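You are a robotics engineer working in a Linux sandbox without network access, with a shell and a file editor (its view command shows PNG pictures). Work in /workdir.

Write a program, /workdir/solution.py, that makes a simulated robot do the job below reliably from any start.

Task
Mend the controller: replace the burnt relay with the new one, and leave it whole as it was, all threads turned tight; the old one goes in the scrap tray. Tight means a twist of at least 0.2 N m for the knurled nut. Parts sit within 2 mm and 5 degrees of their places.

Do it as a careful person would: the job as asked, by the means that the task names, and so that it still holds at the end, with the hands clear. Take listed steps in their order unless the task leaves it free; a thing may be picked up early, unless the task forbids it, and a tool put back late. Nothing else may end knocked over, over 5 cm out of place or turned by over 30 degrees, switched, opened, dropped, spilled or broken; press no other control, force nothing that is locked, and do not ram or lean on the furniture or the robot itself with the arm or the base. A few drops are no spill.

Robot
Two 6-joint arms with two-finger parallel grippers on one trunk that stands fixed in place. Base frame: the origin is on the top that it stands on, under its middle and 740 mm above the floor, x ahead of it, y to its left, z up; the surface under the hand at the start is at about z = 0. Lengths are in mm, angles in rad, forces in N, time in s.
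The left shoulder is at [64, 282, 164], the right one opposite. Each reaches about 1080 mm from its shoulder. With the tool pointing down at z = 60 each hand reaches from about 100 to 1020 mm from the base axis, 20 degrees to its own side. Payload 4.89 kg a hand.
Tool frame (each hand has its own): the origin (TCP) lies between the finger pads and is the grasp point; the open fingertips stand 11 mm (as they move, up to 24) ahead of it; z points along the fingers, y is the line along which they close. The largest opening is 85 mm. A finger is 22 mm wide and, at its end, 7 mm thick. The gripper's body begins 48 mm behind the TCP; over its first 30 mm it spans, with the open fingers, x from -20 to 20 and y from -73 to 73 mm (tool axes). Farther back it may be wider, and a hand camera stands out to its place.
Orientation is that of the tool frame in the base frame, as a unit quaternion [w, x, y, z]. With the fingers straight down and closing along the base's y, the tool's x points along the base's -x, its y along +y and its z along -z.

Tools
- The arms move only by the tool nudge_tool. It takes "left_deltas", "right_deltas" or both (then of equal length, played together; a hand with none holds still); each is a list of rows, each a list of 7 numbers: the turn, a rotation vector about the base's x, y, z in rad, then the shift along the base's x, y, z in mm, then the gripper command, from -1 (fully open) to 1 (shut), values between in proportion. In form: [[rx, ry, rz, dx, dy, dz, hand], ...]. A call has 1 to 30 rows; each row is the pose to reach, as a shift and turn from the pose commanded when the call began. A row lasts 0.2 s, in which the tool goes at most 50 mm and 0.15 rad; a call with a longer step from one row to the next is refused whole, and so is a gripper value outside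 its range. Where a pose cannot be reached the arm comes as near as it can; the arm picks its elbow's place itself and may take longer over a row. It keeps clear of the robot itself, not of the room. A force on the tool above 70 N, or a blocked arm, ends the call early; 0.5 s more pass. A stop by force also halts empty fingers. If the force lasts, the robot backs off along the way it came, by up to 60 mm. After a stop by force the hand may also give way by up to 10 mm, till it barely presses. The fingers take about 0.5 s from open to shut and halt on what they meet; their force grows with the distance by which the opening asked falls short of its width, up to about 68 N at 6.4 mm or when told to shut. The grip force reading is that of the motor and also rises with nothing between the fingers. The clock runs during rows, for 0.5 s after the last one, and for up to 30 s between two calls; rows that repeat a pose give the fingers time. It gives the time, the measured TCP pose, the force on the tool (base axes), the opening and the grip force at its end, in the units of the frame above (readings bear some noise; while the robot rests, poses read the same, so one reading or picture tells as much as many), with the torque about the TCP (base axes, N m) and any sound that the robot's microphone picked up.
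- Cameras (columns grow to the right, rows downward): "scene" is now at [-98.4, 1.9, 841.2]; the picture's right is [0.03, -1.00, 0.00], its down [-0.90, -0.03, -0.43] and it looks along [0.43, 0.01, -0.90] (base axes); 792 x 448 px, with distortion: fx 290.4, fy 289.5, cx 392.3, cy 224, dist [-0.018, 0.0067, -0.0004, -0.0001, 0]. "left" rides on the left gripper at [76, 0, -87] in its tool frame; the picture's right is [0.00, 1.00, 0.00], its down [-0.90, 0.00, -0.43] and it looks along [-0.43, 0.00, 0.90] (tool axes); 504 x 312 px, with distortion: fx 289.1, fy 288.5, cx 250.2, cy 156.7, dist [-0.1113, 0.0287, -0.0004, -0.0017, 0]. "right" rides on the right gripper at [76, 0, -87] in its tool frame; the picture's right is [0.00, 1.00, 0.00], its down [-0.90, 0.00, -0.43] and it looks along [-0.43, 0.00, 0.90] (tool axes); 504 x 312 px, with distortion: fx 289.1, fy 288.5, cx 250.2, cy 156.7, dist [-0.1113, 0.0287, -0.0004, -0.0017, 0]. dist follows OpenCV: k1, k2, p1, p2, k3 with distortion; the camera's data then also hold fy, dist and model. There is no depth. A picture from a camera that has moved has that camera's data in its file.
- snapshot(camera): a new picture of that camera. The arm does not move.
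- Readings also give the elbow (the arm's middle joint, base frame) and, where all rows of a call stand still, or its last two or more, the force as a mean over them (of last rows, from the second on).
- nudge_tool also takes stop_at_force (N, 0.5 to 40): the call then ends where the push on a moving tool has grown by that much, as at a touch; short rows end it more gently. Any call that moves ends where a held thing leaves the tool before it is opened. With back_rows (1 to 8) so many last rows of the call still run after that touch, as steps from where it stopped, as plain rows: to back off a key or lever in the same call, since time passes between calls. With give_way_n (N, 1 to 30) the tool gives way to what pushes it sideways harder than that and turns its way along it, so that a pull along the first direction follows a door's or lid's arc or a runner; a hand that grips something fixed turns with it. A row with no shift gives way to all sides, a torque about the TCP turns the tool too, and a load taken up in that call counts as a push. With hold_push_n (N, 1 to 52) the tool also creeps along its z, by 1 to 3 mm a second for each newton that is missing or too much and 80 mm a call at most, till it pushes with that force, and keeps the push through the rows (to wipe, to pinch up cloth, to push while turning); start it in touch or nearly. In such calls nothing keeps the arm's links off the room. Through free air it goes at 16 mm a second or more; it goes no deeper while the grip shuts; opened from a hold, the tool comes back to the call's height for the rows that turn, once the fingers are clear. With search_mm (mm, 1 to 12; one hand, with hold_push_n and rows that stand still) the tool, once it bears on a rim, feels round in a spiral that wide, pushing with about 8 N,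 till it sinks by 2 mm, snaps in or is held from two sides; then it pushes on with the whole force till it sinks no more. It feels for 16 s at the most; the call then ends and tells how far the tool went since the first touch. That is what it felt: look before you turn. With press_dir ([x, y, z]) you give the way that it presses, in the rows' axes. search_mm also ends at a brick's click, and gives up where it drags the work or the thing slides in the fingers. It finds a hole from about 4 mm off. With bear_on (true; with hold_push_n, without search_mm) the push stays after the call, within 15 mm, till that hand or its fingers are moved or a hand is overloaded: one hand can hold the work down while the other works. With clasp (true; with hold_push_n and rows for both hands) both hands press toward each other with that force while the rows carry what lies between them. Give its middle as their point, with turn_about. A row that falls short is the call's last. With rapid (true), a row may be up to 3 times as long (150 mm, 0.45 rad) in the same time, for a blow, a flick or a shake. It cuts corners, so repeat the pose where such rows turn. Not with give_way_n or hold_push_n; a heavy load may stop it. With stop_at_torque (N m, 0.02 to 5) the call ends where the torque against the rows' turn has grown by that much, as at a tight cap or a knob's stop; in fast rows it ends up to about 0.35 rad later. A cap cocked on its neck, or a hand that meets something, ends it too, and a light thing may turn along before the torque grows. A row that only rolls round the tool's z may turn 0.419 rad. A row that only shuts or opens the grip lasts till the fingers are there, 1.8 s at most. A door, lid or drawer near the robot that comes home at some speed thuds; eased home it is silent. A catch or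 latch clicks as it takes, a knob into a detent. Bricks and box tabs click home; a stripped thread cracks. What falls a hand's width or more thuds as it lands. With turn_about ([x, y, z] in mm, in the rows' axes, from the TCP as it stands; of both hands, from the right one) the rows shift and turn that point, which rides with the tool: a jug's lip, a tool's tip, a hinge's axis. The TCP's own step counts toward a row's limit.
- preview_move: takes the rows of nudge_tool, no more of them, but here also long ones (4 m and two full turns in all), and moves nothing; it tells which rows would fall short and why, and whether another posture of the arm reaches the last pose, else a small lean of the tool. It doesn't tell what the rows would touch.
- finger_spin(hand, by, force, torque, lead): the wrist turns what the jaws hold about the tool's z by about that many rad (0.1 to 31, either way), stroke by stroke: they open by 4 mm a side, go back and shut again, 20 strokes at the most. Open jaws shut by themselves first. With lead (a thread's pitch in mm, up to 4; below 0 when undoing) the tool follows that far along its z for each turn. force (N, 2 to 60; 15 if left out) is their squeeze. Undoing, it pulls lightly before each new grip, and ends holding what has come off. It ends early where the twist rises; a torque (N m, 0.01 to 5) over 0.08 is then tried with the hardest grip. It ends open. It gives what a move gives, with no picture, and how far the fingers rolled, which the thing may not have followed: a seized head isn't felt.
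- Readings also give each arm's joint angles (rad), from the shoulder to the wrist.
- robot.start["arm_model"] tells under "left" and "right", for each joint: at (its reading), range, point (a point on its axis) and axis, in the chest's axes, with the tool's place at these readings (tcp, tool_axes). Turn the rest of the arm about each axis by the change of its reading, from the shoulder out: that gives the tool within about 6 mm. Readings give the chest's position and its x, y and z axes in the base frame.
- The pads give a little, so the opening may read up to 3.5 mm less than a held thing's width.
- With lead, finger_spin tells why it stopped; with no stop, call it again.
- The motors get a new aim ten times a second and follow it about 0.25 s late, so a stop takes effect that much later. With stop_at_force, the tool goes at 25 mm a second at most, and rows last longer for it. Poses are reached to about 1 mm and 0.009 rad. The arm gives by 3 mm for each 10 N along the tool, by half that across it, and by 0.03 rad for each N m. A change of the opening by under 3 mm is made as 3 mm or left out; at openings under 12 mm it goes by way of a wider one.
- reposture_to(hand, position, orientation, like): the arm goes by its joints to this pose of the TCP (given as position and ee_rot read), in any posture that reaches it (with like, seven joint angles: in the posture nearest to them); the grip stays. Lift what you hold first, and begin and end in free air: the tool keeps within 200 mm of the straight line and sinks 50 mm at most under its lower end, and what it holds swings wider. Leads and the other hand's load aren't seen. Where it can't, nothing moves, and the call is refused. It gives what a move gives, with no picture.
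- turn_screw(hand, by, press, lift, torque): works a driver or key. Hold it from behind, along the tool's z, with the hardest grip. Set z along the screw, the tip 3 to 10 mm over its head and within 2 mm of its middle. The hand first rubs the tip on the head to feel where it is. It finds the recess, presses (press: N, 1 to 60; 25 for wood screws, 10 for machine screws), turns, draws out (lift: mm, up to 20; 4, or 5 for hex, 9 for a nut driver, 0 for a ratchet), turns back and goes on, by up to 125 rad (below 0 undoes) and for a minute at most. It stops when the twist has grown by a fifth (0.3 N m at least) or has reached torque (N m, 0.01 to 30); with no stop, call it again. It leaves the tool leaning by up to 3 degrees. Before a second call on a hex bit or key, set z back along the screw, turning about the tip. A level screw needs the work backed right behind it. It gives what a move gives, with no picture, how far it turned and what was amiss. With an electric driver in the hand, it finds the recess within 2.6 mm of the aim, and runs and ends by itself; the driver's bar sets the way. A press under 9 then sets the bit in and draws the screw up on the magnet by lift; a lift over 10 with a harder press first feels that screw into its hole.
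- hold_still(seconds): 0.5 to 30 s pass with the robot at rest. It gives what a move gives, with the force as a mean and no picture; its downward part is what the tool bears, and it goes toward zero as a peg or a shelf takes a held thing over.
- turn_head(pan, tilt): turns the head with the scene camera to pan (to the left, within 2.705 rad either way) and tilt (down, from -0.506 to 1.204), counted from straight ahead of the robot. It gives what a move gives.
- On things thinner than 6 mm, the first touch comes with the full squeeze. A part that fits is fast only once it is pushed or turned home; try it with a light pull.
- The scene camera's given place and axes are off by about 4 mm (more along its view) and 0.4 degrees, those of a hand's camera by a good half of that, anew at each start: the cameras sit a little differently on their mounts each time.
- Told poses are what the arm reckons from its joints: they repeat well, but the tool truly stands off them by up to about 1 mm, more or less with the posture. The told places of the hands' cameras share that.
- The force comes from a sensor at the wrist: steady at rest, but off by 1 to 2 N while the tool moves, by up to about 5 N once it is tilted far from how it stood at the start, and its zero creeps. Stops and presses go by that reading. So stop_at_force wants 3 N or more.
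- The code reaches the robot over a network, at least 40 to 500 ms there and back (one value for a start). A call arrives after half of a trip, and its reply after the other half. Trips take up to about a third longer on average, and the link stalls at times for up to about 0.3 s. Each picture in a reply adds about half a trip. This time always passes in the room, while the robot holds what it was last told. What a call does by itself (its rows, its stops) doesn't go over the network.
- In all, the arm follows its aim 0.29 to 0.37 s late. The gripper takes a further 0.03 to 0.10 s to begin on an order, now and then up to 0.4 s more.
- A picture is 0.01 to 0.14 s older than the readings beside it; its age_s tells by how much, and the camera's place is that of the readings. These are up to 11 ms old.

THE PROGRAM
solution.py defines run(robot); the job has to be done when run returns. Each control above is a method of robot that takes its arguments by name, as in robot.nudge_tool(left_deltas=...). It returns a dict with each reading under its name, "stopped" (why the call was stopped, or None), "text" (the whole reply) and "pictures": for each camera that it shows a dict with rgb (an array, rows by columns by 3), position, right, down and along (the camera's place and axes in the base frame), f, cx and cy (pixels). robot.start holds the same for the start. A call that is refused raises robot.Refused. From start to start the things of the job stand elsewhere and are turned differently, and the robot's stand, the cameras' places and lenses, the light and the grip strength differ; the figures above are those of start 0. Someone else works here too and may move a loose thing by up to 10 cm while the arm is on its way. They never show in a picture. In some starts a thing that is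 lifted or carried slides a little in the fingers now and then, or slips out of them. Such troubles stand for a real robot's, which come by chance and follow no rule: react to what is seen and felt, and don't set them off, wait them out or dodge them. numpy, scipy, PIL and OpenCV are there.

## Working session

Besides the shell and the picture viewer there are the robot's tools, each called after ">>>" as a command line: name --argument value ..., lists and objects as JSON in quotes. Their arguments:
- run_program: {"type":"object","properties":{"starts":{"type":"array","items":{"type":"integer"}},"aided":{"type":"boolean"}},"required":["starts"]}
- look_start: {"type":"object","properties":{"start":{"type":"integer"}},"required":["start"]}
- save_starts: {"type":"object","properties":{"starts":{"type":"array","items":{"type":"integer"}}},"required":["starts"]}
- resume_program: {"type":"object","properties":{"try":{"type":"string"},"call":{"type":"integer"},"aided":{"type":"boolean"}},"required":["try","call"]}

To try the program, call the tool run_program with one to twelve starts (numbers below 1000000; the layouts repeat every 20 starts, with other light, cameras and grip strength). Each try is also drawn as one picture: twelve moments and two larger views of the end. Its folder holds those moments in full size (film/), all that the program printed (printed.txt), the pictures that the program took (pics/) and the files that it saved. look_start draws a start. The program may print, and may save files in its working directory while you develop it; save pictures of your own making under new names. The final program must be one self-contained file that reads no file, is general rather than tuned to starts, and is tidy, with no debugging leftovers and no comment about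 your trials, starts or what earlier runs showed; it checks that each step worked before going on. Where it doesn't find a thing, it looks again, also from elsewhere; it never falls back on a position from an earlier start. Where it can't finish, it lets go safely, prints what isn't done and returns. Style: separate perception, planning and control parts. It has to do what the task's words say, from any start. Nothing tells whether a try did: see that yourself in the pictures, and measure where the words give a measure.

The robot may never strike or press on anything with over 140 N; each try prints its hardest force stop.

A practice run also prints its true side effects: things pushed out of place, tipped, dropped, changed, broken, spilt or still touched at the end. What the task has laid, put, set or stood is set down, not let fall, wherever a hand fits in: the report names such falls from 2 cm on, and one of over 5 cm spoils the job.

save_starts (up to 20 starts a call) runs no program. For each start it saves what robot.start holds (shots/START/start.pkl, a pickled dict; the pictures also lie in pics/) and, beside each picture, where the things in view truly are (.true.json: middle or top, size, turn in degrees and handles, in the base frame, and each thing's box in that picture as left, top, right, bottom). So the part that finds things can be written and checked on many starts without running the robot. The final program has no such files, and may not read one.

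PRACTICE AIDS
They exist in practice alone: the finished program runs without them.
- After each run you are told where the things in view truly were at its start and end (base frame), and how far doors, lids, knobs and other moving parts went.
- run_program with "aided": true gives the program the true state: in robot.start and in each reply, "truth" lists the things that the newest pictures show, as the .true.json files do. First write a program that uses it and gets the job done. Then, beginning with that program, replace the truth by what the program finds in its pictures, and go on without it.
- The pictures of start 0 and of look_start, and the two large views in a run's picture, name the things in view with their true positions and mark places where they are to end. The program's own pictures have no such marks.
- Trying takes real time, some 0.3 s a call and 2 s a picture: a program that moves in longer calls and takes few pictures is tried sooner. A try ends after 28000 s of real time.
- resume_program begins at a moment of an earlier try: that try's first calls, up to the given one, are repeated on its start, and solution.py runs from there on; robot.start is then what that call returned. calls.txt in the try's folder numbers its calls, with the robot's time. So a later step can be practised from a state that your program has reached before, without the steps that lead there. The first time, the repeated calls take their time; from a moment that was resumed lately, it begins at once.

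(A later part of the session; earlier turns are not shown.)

```bash
cd /workdir; cat dev/src/g_work.py
```

```text
# ======================================================================================
# Handling parts
# ======================================================================================

OVER_PLACE = 22.0       # from where a part is lowered by feel
RELEASE_GAP = 12.0


class Worker:
    """Finds, takes, carries and sets down parts."""

    def __init__(self, robot, parts):
        self.link = Link(robot)
        self.left, self.right = self.link.hands
        self.bench = Bench(parts, self.left.arm.foot, self.right.arm.foot)
        self.busy = {self.left, self.right}         # hands that are not at rest beside the work
        self.chosen = None                          # the tool pose that a hand is being taken to
        self.botched = []                           # those after which something went wrong

    # ---- moving and looking

    def rest(self, hand):
        if hand in self.busy:
            foot = hand.arm.foot
            self.travel(hand, shift(foot[0] + 370, foot[1] + 100 * np.sign(foot[1]), 350) @ DOWN, alone=False)
            self.busy.discard(hand)

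    def make_room_for(self, hand):
        self.rest(self.right if hand is self.left else self.left)

    def route(self, hand, goal):
        width = max(hand.opening, hand.asked_opening)
        return self.bench.route(hand.arm, hand.aim, goal, width, hand.load, hand.load_pose)

    def travel(self, hand, goal, opening=None, alone=True):
        if alone:
            self.make_room_for(hand)
        if opening is not None:
            hand.asked_opening = opening
        self.busy.add(hand)
        hand.go(*self.route(hand, goal), speed=120 if hand.load else 220, rest=1)

    def look(self, hand):
        view = hand.look()
        self.bench.carve(view)
        return view

    def glance(self):
        view = View(self.link.picture("scene"))
        self.bench.carve(view)
        return view

    def overview(self):
        self.rest(self.right)
        self.rest(self.left)
        return self.glance()

    def choose(self, hand, options, part=None, leeway=12):
        """Of tool poses with costs, the best that the hand can take up, touching nothing but the part."""
        heights = self.bench.heights(part)
        rated = []
        for cost, tool in options:
            opening = hand.load_width + RELEASE_GAP if hand.load else part.opening_for(tool) if part else 85
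            intrusion = self.bench.intrusion(heights, hand.arm.bulk(tool, opening), 2)
            failures = sum(alike(tool, other) for other in self.botched)
            if intrusion < leeway and failures < 3 and self.bench.allows(hand.arm, tool):
                if intrusion:
                    cost += 15 * intrusion + 60 * self.bench.crowding(finger_ends(tool, opening), part)
                roll = hand.arm.roll(tool)
                cost += 15 * abs(roll - hand.arm.roll(hand.aim)) + 60 * (abs(roll) > 2.6)
                rated.append((cost + 150 * failures, tool))
        if rated:
            self.make_room_for(hand)
        for tool in cheapest_first(rated)[:12]:
            if self.can_reach(hand, tool):
                self.chosen = tool
                return tool
        return None

    def can_reach(self, hand, tool):
        """Whether the arm can come to the pose and draw back from it."""
        back = tool @ shift(z=-HOVER)
        return hand.reaches([*self.route(hand, shift(z=OVER_PLACE) @ tool if hand.load else back), tool, back])

    def look_from(self, options, hands):
        for hand in hands:
            tool = self.choose(hand, options)
            if tool is not None:
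                self.travel(hand, tool, None if hand.load else 85)
                self.chosen = None
                return self.look(hand)
        return None

    def look_over(self, place):
        return self.look_from(lookouts(place), self.link.hands)

    def look_around(self, place):
        """Views of the place from several sides, all with the same camera."""
        sides = [lookouts(place, 190, (yaw, yaw - 25, yaw + 25)) for yaw in (-150, -60, 30, 120)]
        for hand in self.link.hands:
            views = [view for options in sides if (view := self.look_from(options, [hand]))]
            if len(views) > 1:
                return views
        return []

    # ---- finding

    def look_alikes(self, part):
        """The other parts in sight that a picture may show in the same colour."""
        grey = part.colour == "grey"
        return [other for other in self.bench.parts
                if other is not part and other.pose is not None and other.grips and not other.fallen
                and (other.size == part.size or not other.fitted and (other.colour == "grey") == grey)]

    def is_other(self, part, pose):
        return any(other.size == part.size and gap(pose, other.pose)[0] < 13 for other in self.look_alikes(part))

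    def spot(self, view, part, near, radius):
        """Look for a part that lies level on the mat; True if its pose is now known."""
        def possible(pose):
            return not part.grips or self.bench.open_at(place_of(pose)) and not self.is_other(part, pose)

        pose = find(view, part, near, radius, possible)
        if pose is not None:
            part.pose, part.fallen = pose, False
            self.bench.explain(pose, part.box(), 14)
        return pose is not None

    def spot_anyhow(self, views, part, near):
        """Look for a part that may lie anyhow; True if its pose is now known."""
        pose = find_anyhow(views, part, near, self.look_alikes(part), self.bench.was_clear)
        if pose is None or self.is_other(part, pose):
            return False
        flat = part.resting(levelled(pose, part.tops), *pose[:2, 3])
        part.fallen = length(carried(flat - pose, part.shell[0].points)).max() > 3.5
        part.pose = pose if part.fallen else flat
        self.bench.explain(pose, part.box(), 8)
        return True

    def look_for(self, part, place, closely, leads):
        """True if the part shows near the place. Otherwise other places worth a look are added to `leads`."""
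        view = None if closely and part.fallen else self.look_over(place)
        if view and not part.fallen and self.spot(view, part, place, 170):
            return True
        views = self.look_around(place) if closely and part.grips else []
        if views and self.spot_anyhow(views, part, place) or any(self.spot(v, part, place, 40) for v in views):
            return True
        for view in filter(None, [view, *views]):
            leads += filter(self.bench.open_at, hints(view, part, place, 220)[:1])
        return False

    def search(self, part):
        """Look at the last known place, then where the head sees a hint, then all over the bench."""
        near = place_of(self.bench.controller if part.pose is None else part.pose)
        visited, leads = [], []

        def found_at(places):
            while places and len(visited) < 12:
                place = places.pop(0)
                if all(length(place[:2] - other[:2]) > 35 for other in visited):
                    visited.append(place)
                    if self.look_for(part, place, True, leads):
                        return True
            return False

        if part.pose is not None and found_at([near]):
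            return
        if found_at(hints(self.overview(), part, near, 450) + leads):
            return
        for step in np.r_[circle(120, count=6), circle(270, count=12)]:
            if self.look_for(part, near + step, False, leads) or found_at(leads):
                return
        raise Lost(f"the {part.name} cannot be found")

    # ---- taking and setting down

    def pick(self, hand, part, grasps, leeway=12):
        """Take a loose part after a fresh look at it; False if none of the grasps fits."""
        tool, searched = self.choose(hand, grasps(part), part, leeway), False
        for _ in range(6):
            if tool is None:
                return False
            self.travel(hand, tool @ shift(z=-HOVER), part.opening_for(tool))
            if not part.fallen:
                if not self.spot(self.look(hand), part, place_of(part.pose), 130) and not searched:
                    searched = True
                    self.search(part)
                if part.fallen:
                    raise Trouble(f"the {part.name} does not lie level")
                tool = self.choose(hand, grasps(part), part, leeway)
            if tool is not None and np.less(gap(tool @ shift(z=-HOVER), hand.aim), (20, 20 * DEG)).all():
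                self.grasp(hand, part, tool)
                self.lift(hand)
                self.chosen = None
                return True
        raise Trouble(f"the {part.name} does not stay where it was seen")

    def take(self, part):
        """Get a loose part into either hand, in any way. Gives the hand."""
        for leeway, hand in itertools.product((12, 40), self.link.hands):
            if hand.load is part or self.pick(hand, part, any_grasps, leeway):
                return hand
        part.fallen = True
        raise Trouble(f"no hand can get at the {part.name}")

    @staticmethod
    def botch(part, what):
        """The trouble to raise for a failed grasp; a loose part is then looked for afresh."""
        part.fallen = not part.fitted
        return Trouble(f"{what} the {part.name}")

    def grasp(self, hand, part, tool):
        hand.settle(tool @ shift(z=-38 if part.fallen else -22), speed=150)
        if hand.feel(tool):
            if gap(hand.pose, tool)[0] > 6:
                raise self.botch(part, "the fingers met something on the way to")
            hand.go(hand.aim @ shift(z=-1.5))
        self.close_on(hand, part)

    def close_on(self, hand, part):
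        hand.set_opening(0)
        if abs(hand.opening - part.grip_of(hand.pose).width) > 3:
            raise self.botch(part, "the fingers did not get")
        self.note_load(hand, part)

    @staticmethod
    def note_load(hand, part):
        """The closing fingers centre the part and square it up."""
        held, grip, pads = inv(hand.pose) @ part.pose, part.grip_of(hand.pose), 18 * UP
        axis = held[:3, :3] @ grip.axis
        axis *= np.sign(axis[1])
        centred = shift(*axis * (axis @ (pads - carried(held, grip.spot)))) @ held
        hand.load_pose = find_gripped(hand.look(), part, about(pads, turn(*swing(axis, SIDES[1]))) @ centred)
        hand.load, hand.load_width = part, hand.opening

    def lift(self, hand):
        """Raise the held part, by feel, till it is clear of all around it."""
        part, start = hand.load, hand.aim
        body = carried(part.pose, filled([part.box()]))
        if hand.feel(shift(z=max(self.bench.intrusion(self.bench.heights(part), body, 5), 12)) @ start, 6):
            hand.feel(start, 10)
            self.release(hand, part.pose)
            raise self.botch(part, "something holds back")
        part.fitted = False

    @staticmethod
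    def check_grip(hand):
        """See how the part sits in the fingers now. Gives the view."""
        view = hand.look()
        hand.load_pose = find_carried(view, hand.load, hand.load_pose)
        return view

    @staticmethod
    def release(hand, pose):
        hand.load.pose, hand.load = pose, None
        hand.set_opening(hand.load_width + RELEASE_GAP)
        hand.settle(hand.aim @ shift(z=-HOVER), speed=150)

    def set_down(self, hand, pose):
        """Lower the held part from above its place till it rests there, and let go."""
        tool = off_the_mat(pose @ inv(hand.load_pose), hand.load_width)
        hand.go(shift(z=hand.aim[2, 3] - tool[2, 3]) @ tool, speed=150)
        if hand.lower_onto(tool) and hand.pose[2, 3] - tool[2, 3] > 4:
            hand.lower_onto(tool, force=14)
        if hand.pose[2, 3] - tool[2, 3] > 14:
            raise Trouble(f"the {hand.load.name} met something above its place")
        self.release(hand, pose)

    def set_aside(self, hand, attitude=None, next_grasps=grasps_from_above):
        """Set the held part on a free spot of the mat, where the left hand can take it as wanted."""
        part = hand.load
        heights = self.bench.heights(part)

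        def free(arm, tool):
            if not self.bench.allows(arm, tool):
                return False
            points = np.concatenate([arm.bulk(tool @ shift(z=-back), hand.load_width + RELEASE_GAP)
                                     for back in (0, HOVER)])
            return self.bench.intrusion(heights, points + 10 * UP, 16) == 0

        attitudes = yawed(laid_flat(part, hand.pose, hand.load_pose) if attitude is None else attitude)
        refused = []
        for pose in self.bench.free_places(part, attitudes, place_of(hand.pose @ hand.load_pose)):
            tool = pose @ inv(hand.load_pose)
            if (sum(gap(pose, other)[0] < 50 for other in refused) < 3 and free(hand.arm, tool)
                    and any(free(self.left.arm, grasp) for _, grasp in next_grasps(replace(part, pose=pose)))):
                if self.can_reach(hand, tool):
                    self.travel(hand, shift(z=OVER_PLACE) @ tool)
                    self.check_grip(hand)
                    return self.set_down(hand, pose)
                refused.append(pose)
        raise Trouble(f"there is no room to set the {part.name} down")

    def fetch(self, part, grasps=grasps_from_above):
        """Get a loose part into the left hand, moving it to a handier spot first if need be."""
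        for _ in range(4):
            if self.pick(self.left, part, grasps):
                return
            self.bench.avoid(part.pose)
            self.set_aside(self.take(part), next_grasps=grasps)
        raise Trouble(f"the left hand cannot get at the {part.name}")

    @staticmethod
    def relax(hand):
        """Stop pushing or pulling, and let go of anything that still sits in the controller."""
        if gap(hand.aim, hand.pose)[0] > 1.2:
            hand.go(hand.pose, speed=40)
        if hand.load and hand.load.fitted:
            hand.load = None
        if not hand.load and hand.asked_opening < hand.opening - 1:
            hand.set_opening(min(hand.opening + 9, 85))

    def blame(self, trouble):
        """Be slow to choose the last pose again, and never do so if the way there was blocked."""
        if self.chosen is not None:
            self.botched += [self.chosen] * (3 if isinstance(trouble, Blocked) else 1)
        self.chosen = None

    def back_off(self):
        """After a step that went wrong: free the fingers and draw them clear of the work."""
        for hand in self.busy:
            self.relax(hand)
            if hand.aim[2, 3] < 150:
                hand.feel(shift(z=45) @ hand.aim if hand.load else hand.aim @ shift(z=-45), 15)

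    def empty_hands(self):
        for hand in self.link.hands:
            if hand.load:
                self.set_aside(hand)
```

```bash
cd /workdir; cat dev/src/h_job.py
```

```text
# ======================================================================================
# The job
# ======================================================================================

TIGHTENING_TORQUE = 0.35
HOLDING_FORCE = 40.0
NUDGES = [np.eye(4), *(shift(*step) for step in circle(0.9, count=6)), turn(z=0.7 * DEG), turn(z=-0.7 * DEG),
          *(shift(*step) for step in circle(1.8, count=8))]


class Repair(Worker):

    def __init__(self, robot):
        self.nuts = [make_nut(y) for y in STUD_YS]
        self.lid, self.bar, self.tray = make_lid(), make_bar(), make_tray()
        self.relays = [make_relay("old relay", shift(0, y, RELAY_SEAT)) for y in SOCKET_YS]
        self.new, self.burnt = make_relay("new relay"), None
        super().__init__(robot, [*self.nuts, self.lid, self.bar, self.tray, *self.relays, self.new])
        self.bench.carve(View(robot.start["pictures"]["scene"]))

    def steps(self):
        return [("survey the controller", self.survey),
                ("stand the new relay on its pins", partial(self.stand_up, self.new)),
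                *[("take off a nut", partial(self.take_off_nut, nut)) for nut in self.nuts],
                ("take off the lid", partial(self.take_off, self.lid)),
                ("take off the bar", partial(self.take_off, self.bar)),
                ("find the burnt relay", self.find_burnt_relay),
                ("put the burnt relay in the tray", self.scrap_burnt_relay),
                ("plug in the new relay", self.plug_in_new_relay),
                ("put the bar back", partial(self.put_back, self.bar)),
                ("put the lid back", partial(self.put_back, self.lid)),
                *[("screw a nut tight", partial(self.screw_on, nut)) for nut in self.nuts],
                ("check the work", self.inspect)]

    @property
    def controller(self):
        return self.bench.controller

    def survey(self):
        """Find the controller and the tray, and learn from the lid how the left camera sits."""
        view = self.overview()
        rough = find_controller(view)
        for place in corners((300, 450), (0, 200, -200), [0]):
            if rough is None and (view := self.look_over(place)):
                rough = find_controller(view)
        if rough is None:
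            raise Lost("the controller cannot be found")
        self.place_controller(rough)
        self.spot(view, self.tray, place_of(rough), 450)

        views = []
        self.travel(self.left, rough @ shift(z=220) @ DOWN, 44)
        for yaw, height, back in ((-150, 190, -25), (-90, 200, 25), (0, 150, -25), (90, 150, 15), (90, 220, 10)):
            tool = rough @ shift(z=height) @ turn(z=yaw * DEG) @ DOWN @ shift(x=back)
            if self.left.arm.suits(tool):
                self.left.go(tool, rest=2)
                views.append(self.left.look())
        error, pose, share = fit_camera_mount(views, CLOSED, rough)
        if share < 0.8:
            raise Trouble("the controller does not look as expected")
        self.left.mount_error = error
        self.place_controller(pose)
        for view in views:
            self.bench.carve(view)
        self.search(self.tray)
        self.glance()

    def place_controller(self, pose):
        self.bench.controller = pose
        self.bench.explain(pose, OPEN_CONTROLLER[0], 14)
        for part in self.bench.parts:
            if part.fitted:
                part.pose = pose @ part.seat

    def measure_base(self):
        """The open base has some play in its nest: see where it stands now. Gives the view."""
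        hand = self.left
        self.travel(hand, self.nearest(self.controller @ shift(z=135) @ turn(z=yaw) @ ACROSS @ shift(x=-12)
                                       for yaw in (0, np.pi)), 85)
        view = self.look(hand)
        pose, share = fit([view], BOARD, self.controller, LEVEL, reaches=(6, 3, 1.5))
        if share < 0.55:
            raise Trouble("the controller's board is not where it should be")
        self.place_controller(pose)
        return view

    def nearest(self, tools):
        """Of these poses, the one that the left wrist has to turn least for."""
        arm = self.left.arm
        return min(tools, key=lambda tool: abs(arm.roll(tool) - arm.roll(self.left.aim)) + 9 * (not arm.suits(tool)))

    def refine(self, view, part, pose):
        pose, share = fit([view], part.outlines, pose, LEVEL, reaches=(4, 3, 2, 1.5))
        if share < 0.55:
            raise Trouble(f"the {part.name} is not where it should be")
        part.pose = pose

    # ---- the nuts

    def over_nut(self, place, end):
        """The tool on a nut at that place, with the wrist wound up to one end (1 or -1) of its turn."""
        arm = self.left.arm
        tool = shift(*place) @ shift(z=fingertip(NUT_WIDTH) - NUT_BITE) @ DOWN
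        return tool @ turn(z=arm.roll(tool) - end * arm.roll_limit)

    def wind_to(self, end):
        """The turn that takes the left wrist to one end (1 or -1)."""
        return end * self.left.arm.roll_limit - self.left.arm.roll(self.left.aim)

    def reach_for_nut(self, nut, end):
        hand = self.left
        self.travel(hand, shift(z=45) @ self.over_nut(place_of(nut.pose), end), NUT_WIDTH + 11)
        self.refine(self.look(hand), nut, nut.pose)
        tool = self.over_nut(place_of(nut.pose), end)
        hand.settle(shift(z=16) @ tool, speed=150)
        if hand.feel(tool):
            raise Trouble("the fingers met something beside the nut")
        hand.settle(tool)

    def take_off_nut(self, nut):
        if nut.fitted:
            self.unscrew(nut)
            self.set_aside(self.left)

    def unscrew(self, nut):
        """Turn stroke by stroke, with a light tug after each, till the nut comes off in the hand."""
        hand = self.left
        self.reach_for_nut(nut, -1)
        for _ in range(12):
            slack = hand.force[2]
            hand.set_opening(NUT_WIDTH - 8)
            if abs(hand.opening - NUT_WIDTH) > 3:
                raise Trouble("the fingers did not get the nut")
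            angle = self.wind_to(1)
            rise = min(THREAD_PITCH * angle / (2 * np.pi), STUD_TOP + 7 - nut.pose[2, 3])
            nut.pose = shift(z=rise) @ nut.pose
            hand.roll(angle, rise, then=(2, 2, 2))
            if hand.force[2] > slack - 2.5:
                nut.pose = shift(z=2) @ nut.pose
                self.note_load(hand, nut)
                hand.move(shift(z=4) @ hand.aim, speed=20, rest=2)
                if hand.force[2] > slack - 2.5:
                    nut.fitted = False
                    return
                hand.load, nut.pose = None, shift(z=-2) @ nut.pose
                hand.move(shift(z=-4) @ hand.aim, speed=20)
            hand.move(shift(z=-2) @ hand.aim)
            hand.set_opening(NUT_WIDTH + 11)
            hand.roll(self.wind_to(-1), then=(0, 0))
        raise Trouble("the nut does not come off")

    def screw_on(self, nut):
        hand = self.left
        if nut.fitted:
            self.reach_for_nut(nut, 1)
        else:
            self.start_nut(nut)
        for _ in range(9):
            hand.set_opening(NUT_WIDTH + 11)
            hand.roll(self.wind_to(1))
            hand.set_opening(NUT_WIDTH - 3.5)
            angle = self.wind_to(-1)
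            sink = min(-THREAD_PITCH * angle / (2 * np.pi), nut.pose[2, 3] - NUT_SEAT)
            nut.pose = shift(z=-sink) @ nut.pose
            if hand.roll(angle, -sink, stop_at_torque=0.15) and nut.pose[2, 3] < NUT_SEAT + 2:
                break
        hand.set_opening(NUT_WIDTH + 11)
        hand.roll(-hand.arm.roll(hand.aim))
        stopped = self.link.call("finger_spin", hand=hand.side, by=12, force=25, torque=TIGHTENING_TORQUE,
                                 lead=THREAD_PITCH)
        hand.go(shift(z=45) @ hand.aim, speed=150, rest=1)
        if "torque asked" not in str(stopped):
            raise Trouble("the nut did not come tight")
        seat = self.controller @ nut.seat
        self.refine(self.look(hand), nut, seat)
        if gap(nut.pose, seat)[0] > 2:
            raise Trouble("the nut is not down on the lid")

    def start_nut(self, nut):
        """Set the nut on its stud and give it a first turn; a tug tells whether it has caught."""
        hand = self.left
        self.fetch(nut)
        perch = self.controller @ shift(*nut.seat[:2, 3], STUD_TOP + 7)
        self.travel(hand, shift(z=14) @ self.over_nut(place_of(perch), 1))
        for offset in np.r_[np.zeros((1, 3)), circle(1.2, count=4)]:
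            self.check_grip(hand)
            if length(hand.load_pose[:2, 3]) > 3.5 or abs(hand.load_pose[2, 2]) < np.cos(5 * DEG):
                break
            target = moved_to(self.over_nut(place_of(perch), 1) @ hand.load_pose, place_of(perch) + offset)
            tool = target @ inv(hand.load_pose)
            hand.settle(shift(z=3) @ tool)
            slack = hand.force[2]
            hand.feel(shift(z=-4) @ tool, 4, speed=5)
            hand.go(shift(z=-1.5) @ hand.aim)
            angle = self.wind_to(-1)
            hand.roll(angle, THREAD_PITCH * angle / (2 * np.pi), then=(3.5, 3.5, 3.5), axis=place_of(target))
            if hand.force[2] < slack - 2.5:
                hand.go(shift(z=-2) @ hand.aim)
                nut.fitted, nut.pose, hand.load = True, shift(z=-1.5) @ target, None
                hand.set_opening(NUT_WIDTH + 11)
                hand.settle(self.over_nut(place_of(nut.pose), -1))
                return
            hand.go(shift(z=10) @ hand.aim)
            hand.roll(self.wind_to(1))
        raise Trouble("the nut does not catch its thread")

    # ---- the lid and the bar

    def grip_in_place(self, part):
        """Close the left hand on a part that sits in the controller."""
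        def best_grasp():
            return self.nearest(tool for _, tool in grasps_from_above(part, part.grips[:1]))

        self.travel(self.left, best_grasp() @ shift(z=-HOVER), part.opening_for(best_grasp()))
        self.refine(self.look(self.left), part, part.pose)
        self.grasp(self.left, part, best_grasp())

    def take_off(self, part):
        if part.fitted:
            self.grip_in_place(part)
            self.lift(self.left)
            self.set_aside(self.left)

    def put_back(self, part):
        if part.fitted:
            return
        hand = self.left
        self.fetch(part)
        seat = self.controller @ part.seat
        clear = shift(z=STUD_TOP + 12 - part.lowest(seat))
        self.travel(hand, clear @ seat @ inv(hand.load_pose))
        if not self.thread_on_studs(seat):
            hand.feel(clear @ seat @ inv(hand.load_pose), 15)
            self.set_aside(hand)
            self.measure_base()
            raise Trouble(f"the {part.name} does not go over the studs")
        self.leave_seated(seat)

    def thread_on_studs(self, seat):
        """Lower the held part till its holes have gone over the studs; True if it gets to its seat."""
        hand = self.left
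        tips = STUD_TOP - seat[2, 3] - hand.load.hole_mouth
        for nudge in NUDGES:
            self.check_grip(hand)
            tool = seat @ nudge @ inv(hand.load_pose)
            hand.settle(shift(z=max(hand.aim[2, 3] - tool[2, 3], tips + 3)) @ tool)
            if hand.feel(shift(z=tips + 2) @ tool):
                return False
            if not hand.feel(shift(z=tips - 3) @ tool, 4, speed=4) or hand.pose[2, 3] < tool[2, 3] + tips - 2:
                hand.feel(shift(z=-3) @ tool, 14, speed=10)
                if hand.pose[2, 3] < tool[2, 3] + 2.5:
                    return True
            hand.settle(shift(z=tips + 8) @ tool, speed=25)
        return False

    def leave_seated(self, seat):
        """Let go of the part and see that it stays in its seat. Gives the view."""
        part = self.left.load
        part.fallen = True
        self.release(self.left, seat)
        view = self.look(self.left)
        pose, share = fit([view], part.outlines, seat, LEVEL, reaches=(4, 3, 2, 1.5))
        if share < 0.6 or np.greater(gap(pose, seat), (2, 3 * DEG)).any():
            raise Trouble(f"the {part.name} does not seem to sit right")
        part.pose, part.fitted, part.fallen = pose, True, False
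        return view

    # ---- the relays

    def find_burnt_relay(self):
        self.burnt, self.new.seat = find_burnt(self.measure_base(), self.relays)
        if self.burnt is None:
            raise Trouble("none of the relays looks burnt")

    def is_in_tray(self, part):
        return np.less(abs(place_of(inv(self.tray.pose) @ part.pose)), (36, 50, 14)).all()

    def scrap_burnt_relay(self):
        relay = self.burnt
        if relay.fitted:
            self.pull_burnt_relay()
        if not self.is_in_tray(relay):
            self.lay_in_tray(self.take(relay))
        view = self.look_over(place_of(self.tray.pose)) or self.overview()
        if not sees_in_tray(view, self.tray, relay):
            self.search(self.tray)
            relay.fallen = True
            raise Trouble("the burnt relay does not show in the tray")

    def lay_in_tray(self, hand):
        part, tray = hand.load, self.tray
        for _ in range(4):
            places = [(cost, part.resting(attitude, *tray.pose[:2, 3], TRAY_FLOOR) @ inv(hand.load_pose))
                      for cost, attitude in yawed(laid_flat(part, hand.pose, hand.load_pose))]
            tool = self.choose(hand, places, part)
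            if tool is None:
                break
            place = tool @ hand.load_pose
            self.travel(hand, shift(z=OVER_PLACE) @ tool)
            if sees_tray(self.check_grip(hand), tray):
                return self.set_down(hand, place)
            view = self.look_from(lookouts(place_of(tray.pose), 130), [hand])
            if view is None or not self.spot(view, tray, place_of(tray.pose), 150):
                break
        self.set_aside(hand)
        self.search(tray)
        raise Trouble(f"the {part.name} could not be taken to the tray")

    def pull_burnt_relay(self):
        """Pull with the left hand while the right one holds the base down; they lean apart."""
        hand, relay = self.left, self.burnt
        self.measure_base()
        here = self.controller @ shift(y=relay.seat[1, 3])
        pull = here @ shift(0, 2.5, 48.5) @ turn(x=-21 * DEG) @ turn(z=np.pi) @ ACROSS @ shift(z=-17)
        self.travel(hand, pull @ shift(z=-130), relay.size[0] + 8)
        with self.base_held_down(here):
            hand.settle(pull @ shift(z=-28), speed=150)
            if hand.feel(pull):
                raise Trouble("the fingers met something beside the burnt relay")
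            slack = hand.force[2]
            self.close_on(hand, relay)
            while hand.pose[2, 3] < pull[2, 3] + 9 or slack - hand.force[2] > 4:
                if slack - hand.force[2] > 58:
                    raise Trouble("the burnt relay does not come out")
                hand.settle(shift(z=3) @ hand.aim, speed=8)
            relay.fitted = False

    @contextlib.contextmanager
    def base_held_down(self, here):
        """The right hand's open fingers, astride the relays, press on the board beside this socket."""
        left, right = self.left, self.right
        hold = here @ shift(0, -16, BOARD_Z) @ turn(x=34 * DEG) @ ACROSS @ shift(-11, 0, -fingertip(63))
        way_in = [shift(*(back * here[:3, 1] + up * UP)) @ hold for back, up in ((-110, 130), (-30, 60), (-6, 25))]
        self.travel(right, way_in[0], 63, alone=False)
        try:
            right.go(*way_in, speed=120, rest=2)
            slack = right.force[2]
            if not right.lower_onto(hold, 5) or right.pose[2, 3] - hold[2, 3] > 5:
                raise Trouble("the right hand does not find the base")
            for _ in range(4):
                missing = HOLDING_FORCE - (right.force[2] - slack)
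                if missing > 3:
                    right.settle(shift(z=-missing / 3) @ right.aim, speed=12)
            yield
        finally:
            self.relax(left)
            right.move(way_in[-1], speed=60, rest=3)
            right.go(*way_in[::-1], speed=120)
            left.go(shift(z=32) @ left.aim, shift(z=32) @ left.aim @ shift(z=-25), speed=80)

    def stand_up(self, relay):
        """Find the relay and tip it over, a quarter turn at a time, till it is seen to stand on its pins."""
        hand = self.left
        for _ in range(6):
            self.recover(relay)
            if stands(relay):
                return
            self.fetch(relay, relay_grasps)
            tipped = turn(*-hand.pose[:3, 1] * np.pi / 2) @ hand.pose @ hand.load_pose
            self.set_aside(hand, None if stands(relay) else levelled(tipped), relay_grasps)
        raise Trouble(f"the {relay.name} cannot be stood up")

    def plug_in_new_relay(self):
        relay = self.new
        self.measure_base()
        seat = self.controller @ relay.seat
        if relay.fitted:
            self.grip_in_place(relay)
            relay.fitted = False
            home = self.press_home(seat @ inv(self.left.load_pose))
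        else:
            self.stand_up(relay)
            self.fetch(relay, relay_grasps)
            if not stands(relay):
                raise Trouble("the new relay has been knocked over")
            home = self.insert(seat)
        if not home:
            raise Trouble("the new relay does not go into its socket")
        self.leave_seated(seat)
        self.measure_base()

    def insert(self, seat):
        hand = self.left
        self.travel(hand, shift(z=48) @ seat @ inv(hand.load_pose))
        self.check_grip(hand)
        if hand.feel(shift(z=14) @ seat @ inv(hand.load_pose)):
            return False
        for nudge in NUDGES:
            tool = seat @ nudge @ inv(hand.load_pose)
            hand.settle(shift(z=14) @ tool)
            if self.press_home(tool):
                return True
        return False

    def press_home(self, tool):
        """Push the held relay down to its seat; True if two of snap, depth and a light pull say so."""
        hand = self.left
        slack = hand.force[2]
        hand.feel(tool, 6, speed=6)
        if hand.pose[2, 3] - tool[2, 3] > 10:
            return False
        snapped = self.link.heard("snap")
        for _ in range(14):
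            push = hand.force[2] - slack
            if push > 54 or (snapped and push > 20):
                break
            hand.go(shift(z=-2.5) @ hand.aim, speed=8, rest=2)
            snapped = snapped or self.link.heard("snap")
        home = hand.pose
        hand.go(shift(z=2) @ home, speed=25, rest=2)
        signs = [snapped, home[2, 3] - tool[2, 3] < 1.2, hand.force[2] < slack - 2.5]
        hand.go(shift(z=-4) @ home, home, speed=15)
        return sum(signs) > 1

    # ---- mishaps and the end

    def recover(self, part):
        """Find a loose part, and lay it level on the mat unless it has dropped into place."""
        for _ in range(5):
            self.search(part)
            if not part.fallen or self.dropped_into_place(part):
                part.fallen = False
                return
            spot = place_of(inv(self.controller) @ part.pose)
            if part in self.nuts and min(np.hypot(spot[0], spot[1] - y) for y in STUD_YS) < 2:
                self.unscrew(part)
            self.set_aside(self.take(part))
        raise Trouble(f"the {part.name} does not come to lie level")

    def dropped_into_place(self, part):
        if part in self.nuts or part.seat is None:
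            return False
        off = inv(self.controller @ part.seat) @ part.pose
        end_for_end = part in (self.bar, self.burnt) and off[1, 1] < 0
        part.fitted = (length(off[:2, 3]) < 2.5 and off[2, 3] < 2 + part.legs
                       and length(turn_of(off @ turn(z=np.pi * end_for_end))) < 3 / max(part.size) + DEG)
        return part.fitted or part is self.burnt and self.is_in_tray(part)

    def tidy_up(self):
        self.empty_hands()
        for part in self.bench.parts:
            if part.fallen:
                self.recover(part)

    def inspect(self):
        self.scrap_burnt_relay()
        self.travel(self.left, self.controller @ shift(z=200) @ DOWN, 85)
        pose, share = fit([self.left.look()], CLOSED, self.controller, LEVEL, reaches=(3, 2, 1.5))
        if share < 0.6 or np.greater(gap(pose, self.controller), (2.5, 3 * DEG)).any():
            raise Trouble("the controller does not look as it did")

    def withdraw(self):
        """Set down what is still held and take the hands clear of the work."""
        for action in (self.empty_hands, self.back_off, partial(self.rest, self.right), partial(self.rest, self.left)):
            with contextlib.suppress(Trouble):
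                action()


def attempt(repair, step):
    """Do a step, starting it afresh from how things then lie when something goes wrong."""
    for tries_left in reversed(range(8)):
        try:
            repair.tidy_up()
            return step()
        except Trouble as trouble:
            repair.blame(trouble)
            with contextlib.suppress(Trouble):
                repair.back_off()
            if isinstance(trouble, Lost) or not tries_left:
                raise
            print(f"Trying again: {trouble}.")


def run(robot):
    repair = Repair(robot)
    steps = repair.steps()
    try:
        while steps:
            attempt(repair, steps[0][1])
            steps.pop(0)
    except Trouble as trouble:
        print(f"Giving up: {trouble}. Not done: {'; '.join(name for name, _ in steps)}.")
    else:
        print("The relay is replaced and the controller is closed and tight.")
    repair.withdraw()
```

```bash
cd /workdir; cat dev/hook.py; cat dev/v.py; cat dev/L dev/S dev/D; cat dev/drop.py
```

```text
# ---------------- dev hook ----------------
import pickle as _pk, sys as _sys, traceback as _tb, time as _time
np.set_printoptions(precision=1,suppress=True,linewidth=250)
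_S=dict(n=0,f=None,truth=None,k=0,job=None)
def _log(*a): print(*a,file=_S['f'],flush=True)
def _who():
    f=_sys._getframe(2); o=[]
    while f:
        if f.f_code.co_name not in('call','play','move','go','<genexpr>','<lambda>','attempt','run','_call','_pic','w') and f.f_globals is globals(): o.append(f.f_code.co_name)
        f=f.f_back
    return '<'.join([x for x in o if x not in('look','look_from')][:3])
def _P(T): return 'None' if T is None else '%s r%s'%(place_of(T),turn_of(T)/DEG)
_call0=Link.call
def _call(self,name,**a):
    try: return _call0(self,name,**a)
    finally:
        r=self.reply; h=self.hands[0 if 'left_deltas' in a or a.get('hand')=='left' else 1]
        ex=[l for l in r['text'].split('\n') if not l.startswith(('time','left_','right_','chest','head pan')) and 'joints allow' not in l]
        _log('C %.1f'%r['time'],_who(),h.side[0],place_of(h.pose),'e',place_of(h.pose)-place_of(h.aim),'F',h.force,'w',h.opening,' | '.join(ex)[:130])
Link.call=_call
_pic0=Link.picture
def _pic(self,camera):
    r=self.robot.snapshot(camera=camera); _S['k']+=1; _S['truth']=r.get('truth')
    h=self.hands[0 if camera!='right' else 1]; pic=r['pictures'][camera]
    _pk.dump(dict(pic={**pic,'rgb':None},png=cv2.imencode('.png',np.asarray(pic['rgb']))[1],tool=None if camera=='scene' else h.pose,opening=h.opening,err=None if camera=='scene' else h.mount_error,truth=r.get('truth'),who=_who(),load=h.load and h.load.name,load_pose=h.load_pose,controller=_S['job'].bench.controller,map=cv2.imencode('.png',_S['job'].bench.unknown.astype(np.uint16))[1],parts=[(p.name,p.pose,p.fitted,p.fallen) for p in _S['job'].bench.parts]),open('v%03d.pkl'%_S['k'],'wb'))
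    _log('P v%03d'%_S['k'],camera,_who())
    tr=[t for t in r.get('truth') or [] if t['name'] not in('capacitor','heat sink','parts bin','leaflet','tray')]
    for t in tr:
        s=' '.join(str(v) for k,v in t.items() if k not in('size','box','boxes'))
        if s not in _S.setdefault('seen',set()): _S['seen'].add(s); _log('   T',s)
    return pic
Link.picture=_pic
def _wrap(name,fmt):
    f=globals()[name]
    def w(*a,**k):
        r=f(*a,**k); s=fmt(a,r)
        if s: _log('  ',name,s)
        return r
    globals()[name]=w
_wrap('find',lambda a,r:a[1].name+' '+_P(r))
_wrap('find_gripped',lambda a,r:'%s %s d%s'%(a[1].name,place_of(r),place_of(r)-place_of(a[2])))
_wrap('find_carried',lambda a,r:'%s d%s dr%s at %s'%(a[1].name,place_of(r)-place_of(a[2]),turn_of(r@inv(a[2]))/DEG,place_of(a[0].tool@r)))
class _R:
    def __init__(s,r): s._r=r
    def __getattr__(s,n): return getattr(s._r,n)
    def preview_move(s,**k):
        try: r=s._r.preview_move(**k)
        except s._r.Refused as e: _log('  PREVIEW refused',str(e)[:150]); raise
        if 'fall short' in r['text']: _log('  PREVIEW',len(list(k.values())[0]),np.array(list(k.values())[0][-1]),r['text'][:200].replace('\n',' '))
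        return r
_wrap('fit',lambda a,r:(_sys._getframe(2).f_code.co_name not in('find_relay','find_level','best_fit','find_gripped','find_carried','<listcomp>','<genexpr>')) and '%s %s %.2f'%(_sys._getframe(2).f_code.co_name,_P(r[0]),r[1]))
_wrap('fit_camera_mount',lambda a,r:'%s %s %.2f'%(_P(r[0]),_P(r[1]),r[2]))
_wrap('find_anyhow',lambda a,r:a[1].name+' '+_P(r)+('' if r is None else ' tilt %.0f'%(np.arccos(r[2,2].clip(-1,1))/DEG)))
_att0=attempt
def attempt(job,step):
    _S['job']=job; _log('STEP',getattr(step,'func',step).__name__,job.link.reply['time'],'cpu %.0f'%_time.process_time()); return _att0(job,step)
import builtins as _b
def print(*a,**k):
    if 'file' in k: return _b.print(*a,**k)
    _log('PRINT',*a)
    if not a[0].startswith('Trying'): _b.print(a[0][:70])
_T0=Trouble.__init__
def _ti(self,*a): _log('TROUBLE',*a); _T0(self,*a)
Trouble.__init__=_ti
_run0=run
def run(robot):
    _S['f']=open('log.txt','w'); _run0(_R(robot)); _log('END',_S['job'].link.reply['time'])
    _pk.dump(_S['job'].bench.unknown,open('map.pkl','wb'))
import sys,pickle,glob,numpy as np,cv2
sys.path.insert(0,'/workdir/dev')
from core import *
import core
np.set_printoptions(precision=1,suppress=True,linewidth=200)
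def P(T): return 'None' if T is None else '%s r%s'%(place_of(T),turn_of(T)/DEG)
def load(run,k):
    d=pickle.load(open(f'/workdir/runs/{run}/v{k:03d}.pkl' if k is not None else run,'rb'))
    d['pic']['rgb']=cv2.imdecode(d['png'],1)
    v=View(d['pic'],d['err'],d['tool'],d['opening']); v.d=d; v.raw=d['pic']['rgb']
    return v
def mk(name): return dict(nut=lambda:make_nut(72),lid=make_lid,bar=make_bar,tray=make_tray)[name]() if 'relay' not in name else make_relay(name)
def draw(v,items=(),s=1.5,gamma=0.8):
    im=cv2.resize((255*(v.raw/255.)**gamma).astype(np.uint8),None,fx=s,fy=s,interpolation=cv2.INTER_CUBIC)[...,::-1].copy()
    for outlines,pose,col in items:
        if pose is None: continue
        for o in outlines:
            pts,nr,found,seen=match_edges(v,o,pose,1.5)
            local=carried(inv(v.camera)@pose,o.points); fl=(local[:,:2]/np.maximum(local[:,2:],20)*300).astype(np.float32)
            ring=cv2.convexHull(fl,returnPoints=False)[:,0]; q=o.points[ring]
            q=np.concatenate([np.linspace(a,b,8) for a,b in zip(q,np.roll(q,-1,0))])
            px=(v.project(carried(pose,q))+.5)*s-.5
            cv2.polylines(im,[(px*16).astype(np.int32)],True,col,1,cv2.LINE_AA,4)
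            for f in found: cv2.circle(im,tuple(((f+.5)*s).astype(int)),1,(0,0,255),-1)
    return im
def out(ims,cols=2):
    h=max(i.shape[0] for i in ims); w=max(i.shape[1] for i in ims)
    ims=[cv2.copyMakeBorder(i,0,h-i.shape[0],0,w-i.shape[1],0) for i in ims]
    while len(ims)%cols: ims.append(0*ims[0])
    cv2.imwrite('/workdir/dev/out.png',np.vstack([np.hstack(ims[i:i+cols]) for i in range(0,len(ims),cols)]))
def pics(pattern,who):
    import re
    for log in sorted(glob.glob(f'/workdir/runs/{pattern}/log.txt')):
        run=log.split('/')[-2]
        for l in open(log):
            if l.startswith('P v') and re.search(who,l): yield run,int(l[3:6]),load(run,int(l[3:6]))
NAMES={'nut':'knurled nut','lid':'finned lid','bar':'hold-down bar','new relay':'new relay','burnt relay':'burnt relay','old relay':'burnt relay','tray':'scrap tray'}
def truth(d,name,near):
    c=[t for t in d['truth'] or [] if t['name']==NAMES[name] and 'centre' in t]
    return min(c,key=lambda t:length(np.array(t['centre'])-near)) if c else None
def crop(v,items,at,r=45,s=3):
    im=draw(v,items,s); c=(v.project(at)*s).astype(int); r=int(r*s)
    im=cv2.copyMakeBorder(im,2000,2000,2000,2000,0); c=np.clip(c,-1500,2500)+2000
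    return im[c[1]-r:c[1]+r,c[0]-r:c[0]+r]
def explain(V,q,near,oth):
    cf,bf=core.colour_fits,core.best_fit
    def c(*a):
        r=cf(*a); seen=[]
        for g,s in r:
            if all(gap(g,o)[0]>15 for o in seen) and len(seen)<4: seen.append(g); print('  rough',place_of(g),'z',g[:3,2]*10,'y',g[:3,1]*10,'%.2f'%s,sum(gap(g,o)[0]<15 for o,_ in r))
        return r
    def b(*a,**k):
        r=bf(*a,**k); print('  best',place_of(r[0]),'z',r[0][:3,2]*10,'y',r[0][:3,1]*10,'%.2f'%r[1]); explain.best=r[0]; return r
    core.colour_fits,core.best_fit=c,b; explain.best=None
    try: return q.pose if oth.spot_anyhow(V,q,near) else None
    finally: core.colour_fits,core.best_fit=cf,bf
def cases(pattern):
    """(run, index, views, part, others, result line) for each find_anyhow"""
    for log in sorted(glob.glob(f'/workdir/runs/{pattern}/log.txt')):
        run=log.split('/')[-2]; ks=[]; n=0; first=False; tr={}
        for l in open(log):
            if l.startswith('DROP'): first=True
            if l.startswith('P v'): ks=ks+[int(l[3:6])] if 'look_around' in l or 'look_from' in l else []
            if 'find_anyhow' in l and ks:
                name=l.split('find_anyhow ')[1].split(' [')[0].replace(' None\n',''); yield run,n,ks[-4:],name,first,l.strip(); n+=1; ks=[]; first=False
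def case(run,ks,name):
    V=[load(run,k) for k in ks]; parts=[]
    for n,p,fi,fa in V[0].d['parts']: q=mk(n); q.pose,q.fitted,q.fallen=p,fi,fa; parts.append(q)
    q=[p for p in parts if p.name==name and p.fallen][0]
    if run<'026':
        for y in (-44,44): r=mk('old relay'); r.fitted=True; r.pose=V[0].d['controller']@shift(0,y,45); parts.append(r)
    w=Repair.__new__(Repair); w.bench=Bench(parts,(60,420),(60,-420)); w.bench.controller=V[0].d['controller']; w.bench.unknown=cv2.imdecode(V[-1].d['map'],-1).astype(float); w.bench.carve(V[-1])
    T=[t for v in V for t in v.d['truth'] or [] if t['name']==NAMES[name] and 'centre' in t]
    T=[t for t in T if all(length(np.array(t['centre'])-place_of(o.pose))>10 for o in parts if o is not q and o.name==name)]
    return V,q,w,(T[-1] if T else None)
def worker(run,k):
    d=load(run,k).d; st=pickle.load(open('/workdir/shots/0/start.pkl','rb')); parts=[]
    for n,p,fi,fa in d['parts']: q=mk(n); q.pose,q.fitted,q.fallen=p,fi,fa; parts.append(q)
    class R: start=st
    w=Repair.__new__(Repair); Worker.__init__(w,R,parts); w.bench.controller=d['controller']; w.bench.unknown=cv2.imdecode(d['map'],-1).astype(float)
    w.left.aim=d['tool']; return w,d
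#!/bin/bash
# usage: L run_start pattern before after [nth]
f=/workdir/runs/$1/log.txt; n=$(grep -n -E "$2" $f | sed -n "${5:-1}p" | cut -d: -f1)
sed -n "$((n-($3)>0?n-($3):1)),$((n+($4)))p" $f | grep -v -E "^   T ${KEEP:+zzzz}" | sed -E 's/ +/ /g; s/\[ /[/g; s/ \]/]/g; s/\(the readings.*//; s/stopped in row . \(.* changed by as.*/TOUCH/' | cut -c1-${W:-170}
#!/usr/bin/env python3
import sys,glob,re,collections
for f in sorted(glob.glob(f'/workdir/runs/{sys.argv[1]}*/log.txt'),key=lambda f:int(re.search(r'start(\d+)',f).group(1))):
    L=open(f).read().split('\n'); c=collections.OrderedDict()
    for i,l in enumerate(L):
        if l.startswith('TROUBLE'):
            k=l[8:70].replace('the ','')
            if 'slipped' in l:
                m=re.match(r'C \S+ (\S+) . \[(.*?)\]',L[i+1]); k=k.replace(' out of fingers','')+' @'+(m.group(1)+' '+','.join('%.0f'%float(x) for x in m.group(2).split()) if m else '')
            c[k]=c.get(k,0)+1
    print(f.split('/')[-2][4:]+':','; '.join(k+(' x%d'%n if n>1 else '') for k,n in c.items()))
#!/usr/bin/env python3
import sys,glob,re
for f in sorted(glob.glob(f'/workdir/runs/{sys.argv[1]}*/log.txt'),key=lambda f:int(re.search(r'start(\d+)',f).group(1))):
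    print('\n==',f.split('/')[-2],end=''); n=0
    for l in open(f):
        l=re.sub(r'(\d)\.\d*',r'\1',re.sub(r' +',' ',l.strip())).replace('[ ','[').replace(' ]',']').replace('the ','')
        if l.startswith('DROP'): n=0; print('\n',re.sub(r' \S*<\S* ',' ',re.sub(r'\[.*rel ','',l[5:])),end=':')
        elif n>int(sys.argv[2] if len(sys.argv)>2 else 7): continue
        elif l.startswith('find_anyhow'): n+=1; print(' F'+re.sub(r' r\[.*\] tilt ','t',re.sub(r'find_anyhow [a-z ]+','',l)),end='')
        elif l.startswith('TROUBLE') and not('slipped' in l and n==0): n+=1; print(' !'+l[8:38],end='')
print()

# ---------------- dev drop test ----------------
import random as _rnd
_D=dict(n={},rng=None,left={})
def _nudge(s,**k):
    job=_S['job']; side='left' if 'left_deltas' in k else 'right'; h=getattr(job,side); rows=k[side+'_deltas']
    if _D['rng'] is None: _D['rng']=_rnd.Random(int(np.asarray(s._r.start['pictures']['scene']['rgb']).sum())+SEED)
    who=_who()
    if h.load and not any(w in who for w in('press_home','pull_burnt','roll')) and h.load.name.split()[-1] in KINDS:
        key=(_S['step'],h.load.name)
        if key not in _D['left']: _D['left'][key]=_D['rng'].random()<PROB
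        if _D['left'][key]:
            start=h.pose@h.load_pose
            for i,r in enumerate(rows):
                p=place_of(start)+r[3:6]; c=place_of(inv(job.controller)@shift(*p)); m=max(h.load.size)/3
                over=abs(c[0])<70+m and abs(c[1])<120+m
                step=length(np.subtract(r[3:6],rows[i-1][3:6] if i else 0))
                if _D['rng'].random()<step/(130 if over else 900):
                    _D['left'][key]=False; g=float(np.clip(1-2*(h.opening+14)/85,-1,1))
                    new=rows[:i+1]+[[*q[:6],g] for q in (rows[i+1:i+2] or [r])]
                    _log('DROP',h.load.name,who,p,'rel',c)
                    s._r.nudge_tool(**{side+'_deltas':new})
                    rep=dict(s._r.nudge_tool(**{side+'_deltas':[[0,0,0,0,0,0,r[6]]]})); rep['stopped']='the held thing left the tool'
                    return rep
    return s._r.nudge_tool(**k)
_R.nudge_tool=_nudge
_att1=attempt
def attempt(job,step):
    _S['step']=_S.get('step',0)+1
    return _att1(job,step)
SEED=1; PROB=0.5; KINDS=('nut','lid','bar','relay')
```

```bash
cd /workdir; dev/S 029; W=170 dev/L 029_start28 "fingers met" 30 10 1
```

```text
start20: fingers met something on way to new relay x3
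start28: nut slipped @travel<set_aside<take_off_nut 364,170,124; old relay slipped @travel<lay_in_tray<scrap_burnt_relay 254,-113,132; fingers met something on way to old relay x7
start29: 
start34: 
start35: 
start37: new relay slipped @travel<set_aside<stand_up 360,289,57; bar slipped @travel<put_back 361,435,116
 find_gripped old relay [-0.7 -0. 21.5] d[0. 0. 0.]
C 414.2 settle<pull_burnt_relay<scrap_burnt_relay l [270.3 69.1 64.8] e [-0.3 -0.2 -2.6] F [0.1 2.2 -6.7] w 28.1 
C 415.7 settle<pull_burnt_relay<scrap_burnt_relay l [270.2 68.8 64.9] e [-0.4 -0.5 -5.5] F [0.8 2.9 -17.3] w 28.1 
C 417.2 settle<pull_burnt_relay<scrap_burnt_relay l [270.4 68.6 67.8] e [-0.2 -0.7 -5.6] F [1. 3. -18.5] w 28.1 
C 418.7 settle<pull_burnt_relay<scrap_burnt_relay l [270.5 69.7 76.4] e [-0.1 0.4 0.] F [-0.8 0.6 -0.3] w 28.1 heard: pop
C 420.1 base_held_down<pull_burnt_relay<scrap_burnt_relay r [271.2 37.7 68.3] e [0. 0. 0.] F [-0.6 0.1 0.] w 64.1 stopped in row 4 (right hand): the held thing left the t
C 422.4 base_held_down<pull_burnt_relay<scrap_burnt_relay r [270.9 -66.4 174.7] e [-0.5 -0. -0.1] F [-0.6 0.8 -0.1] w 64.1 
C 424.1 base_held_down<pull_burnt_relay<scrap_burnt_relay l [270. 79.2 131.2] e [-0.4 0.4 -0.2] F [-0.4 0.7 -1.3] w 28.1 
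C 428.1 travel<rest<make_room_for r [429.8 -520.1 350.] e [-0.2 -0.1 0.] F [0.2 0.2 0.1] w 64.1 
TROUBLE the old relay slipped out of the fingers
C 431.1 travel<lay_in_tray<scrap_burnt_relay l [254. -113. 131.5] e [0. 0. 0.] F [-0.4 0.7 0.3] w 0.0 heard: thud | stopped in row 12 (left hand): the held thing left the
C 433.8 feel<back_off l [254.5 -97. 173.2] e [0.7 -0. -0.3] F [-0.2 0.7 -0.3] w 0.0 
PRINT Trying again: the old relay slipped out of the fingers.
C 436.4 travel<look_around<look_for l [263. -108.8 190.] e [0.3 0.2 0.] F [-0.9 1. -0.7] w 84.7 
P v039 left look_around<look_for<found_at
C 439.1 travel<look_around<look_for l [252.6 -106.5 189.7] e [-0.2 -0.1 -0.3] F [0.2 1.2 -0.9] w 84.7 
P v040 left look_around<look_for<found_at
C 442.9 travel<look_around<look_for l [239.1 -122.4 189.8] e [-0. 0.2 -0.2] F [-0.6 1.2 -0.4] w 84.7 
P v041 left look_around<look_for<found_at
C 446.8 travel<look_around<look_for l [256.1 -136.3 190.1] e [0.7 -0. 0.1] F [-0.9 1.3 -0.2] w 84.7 
P v042 left look_around<look_for<found_at
 find_anyhow old relay [235.5 -82.8 13.8] r[10.7 89.4 -10.3] tilt 90
C 459.0 travel<pick<take l [235.7 -82.7 94.1] e [0.2 0.1 -0.5] F [-0.8 0.7 0.2] w 43.2 
P v043 left pick<take<scrap_burnt_relay
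 find old relay [235.7 -83.2 14.] r[120.2 -14.2 120.2]
C 461.2 settle<grasp<pick l [235.9 -83.1 56.7] e [0.2 0.1 0.1] F [-0.9 0.5 -0.2] w 43.2 
C 462.8 feel<grasp<pick l [236. -83.6 44.] e [0. 0. 0.] F [-0.8 1. 0.7] w 43.2 TOUCH
TROUBLE the fingers met something on the way to the old relay
C 465.5 feel<back_off l [235.7 -83.2 88.7] e [-0.2 0.3 -0.3] F [-0.8 1.2 -0.6] w 43.2 
PRINT Trying again: the fingers met something on the way to the old relay.
C 470.1 travel<look_around<look_for l [244.1 -70.7 190.1] e [-0.2 0.2 0.1] F [-1.6 0.7 -1.2] w 84.7 
P v044 left look_around<look_for<found_at
C 472.8 travel<look_around<look_for l [234.1 -67.9 189.5] e [-0.3 0.3 -0.5] F [-0.9 1. -0.8] w 84.7 
P v045 left look_around<look_for<found_at
C 476.6 travel<look_around<look_for l [220.5 -84. 189.4] e [-0.2 0.5 -0.6] F [-0.7 1.6 -0.5] w 84.7 
P v046 left look_around<look_for<found_at
C 480.5 travel<look_around<look_for l [237.2 -98.1 189.3] e [0.2 0. -0.7] F [-0.4 1.5 -0.4] w 84.7 
P v047 left look_around<look_for<found_at
```

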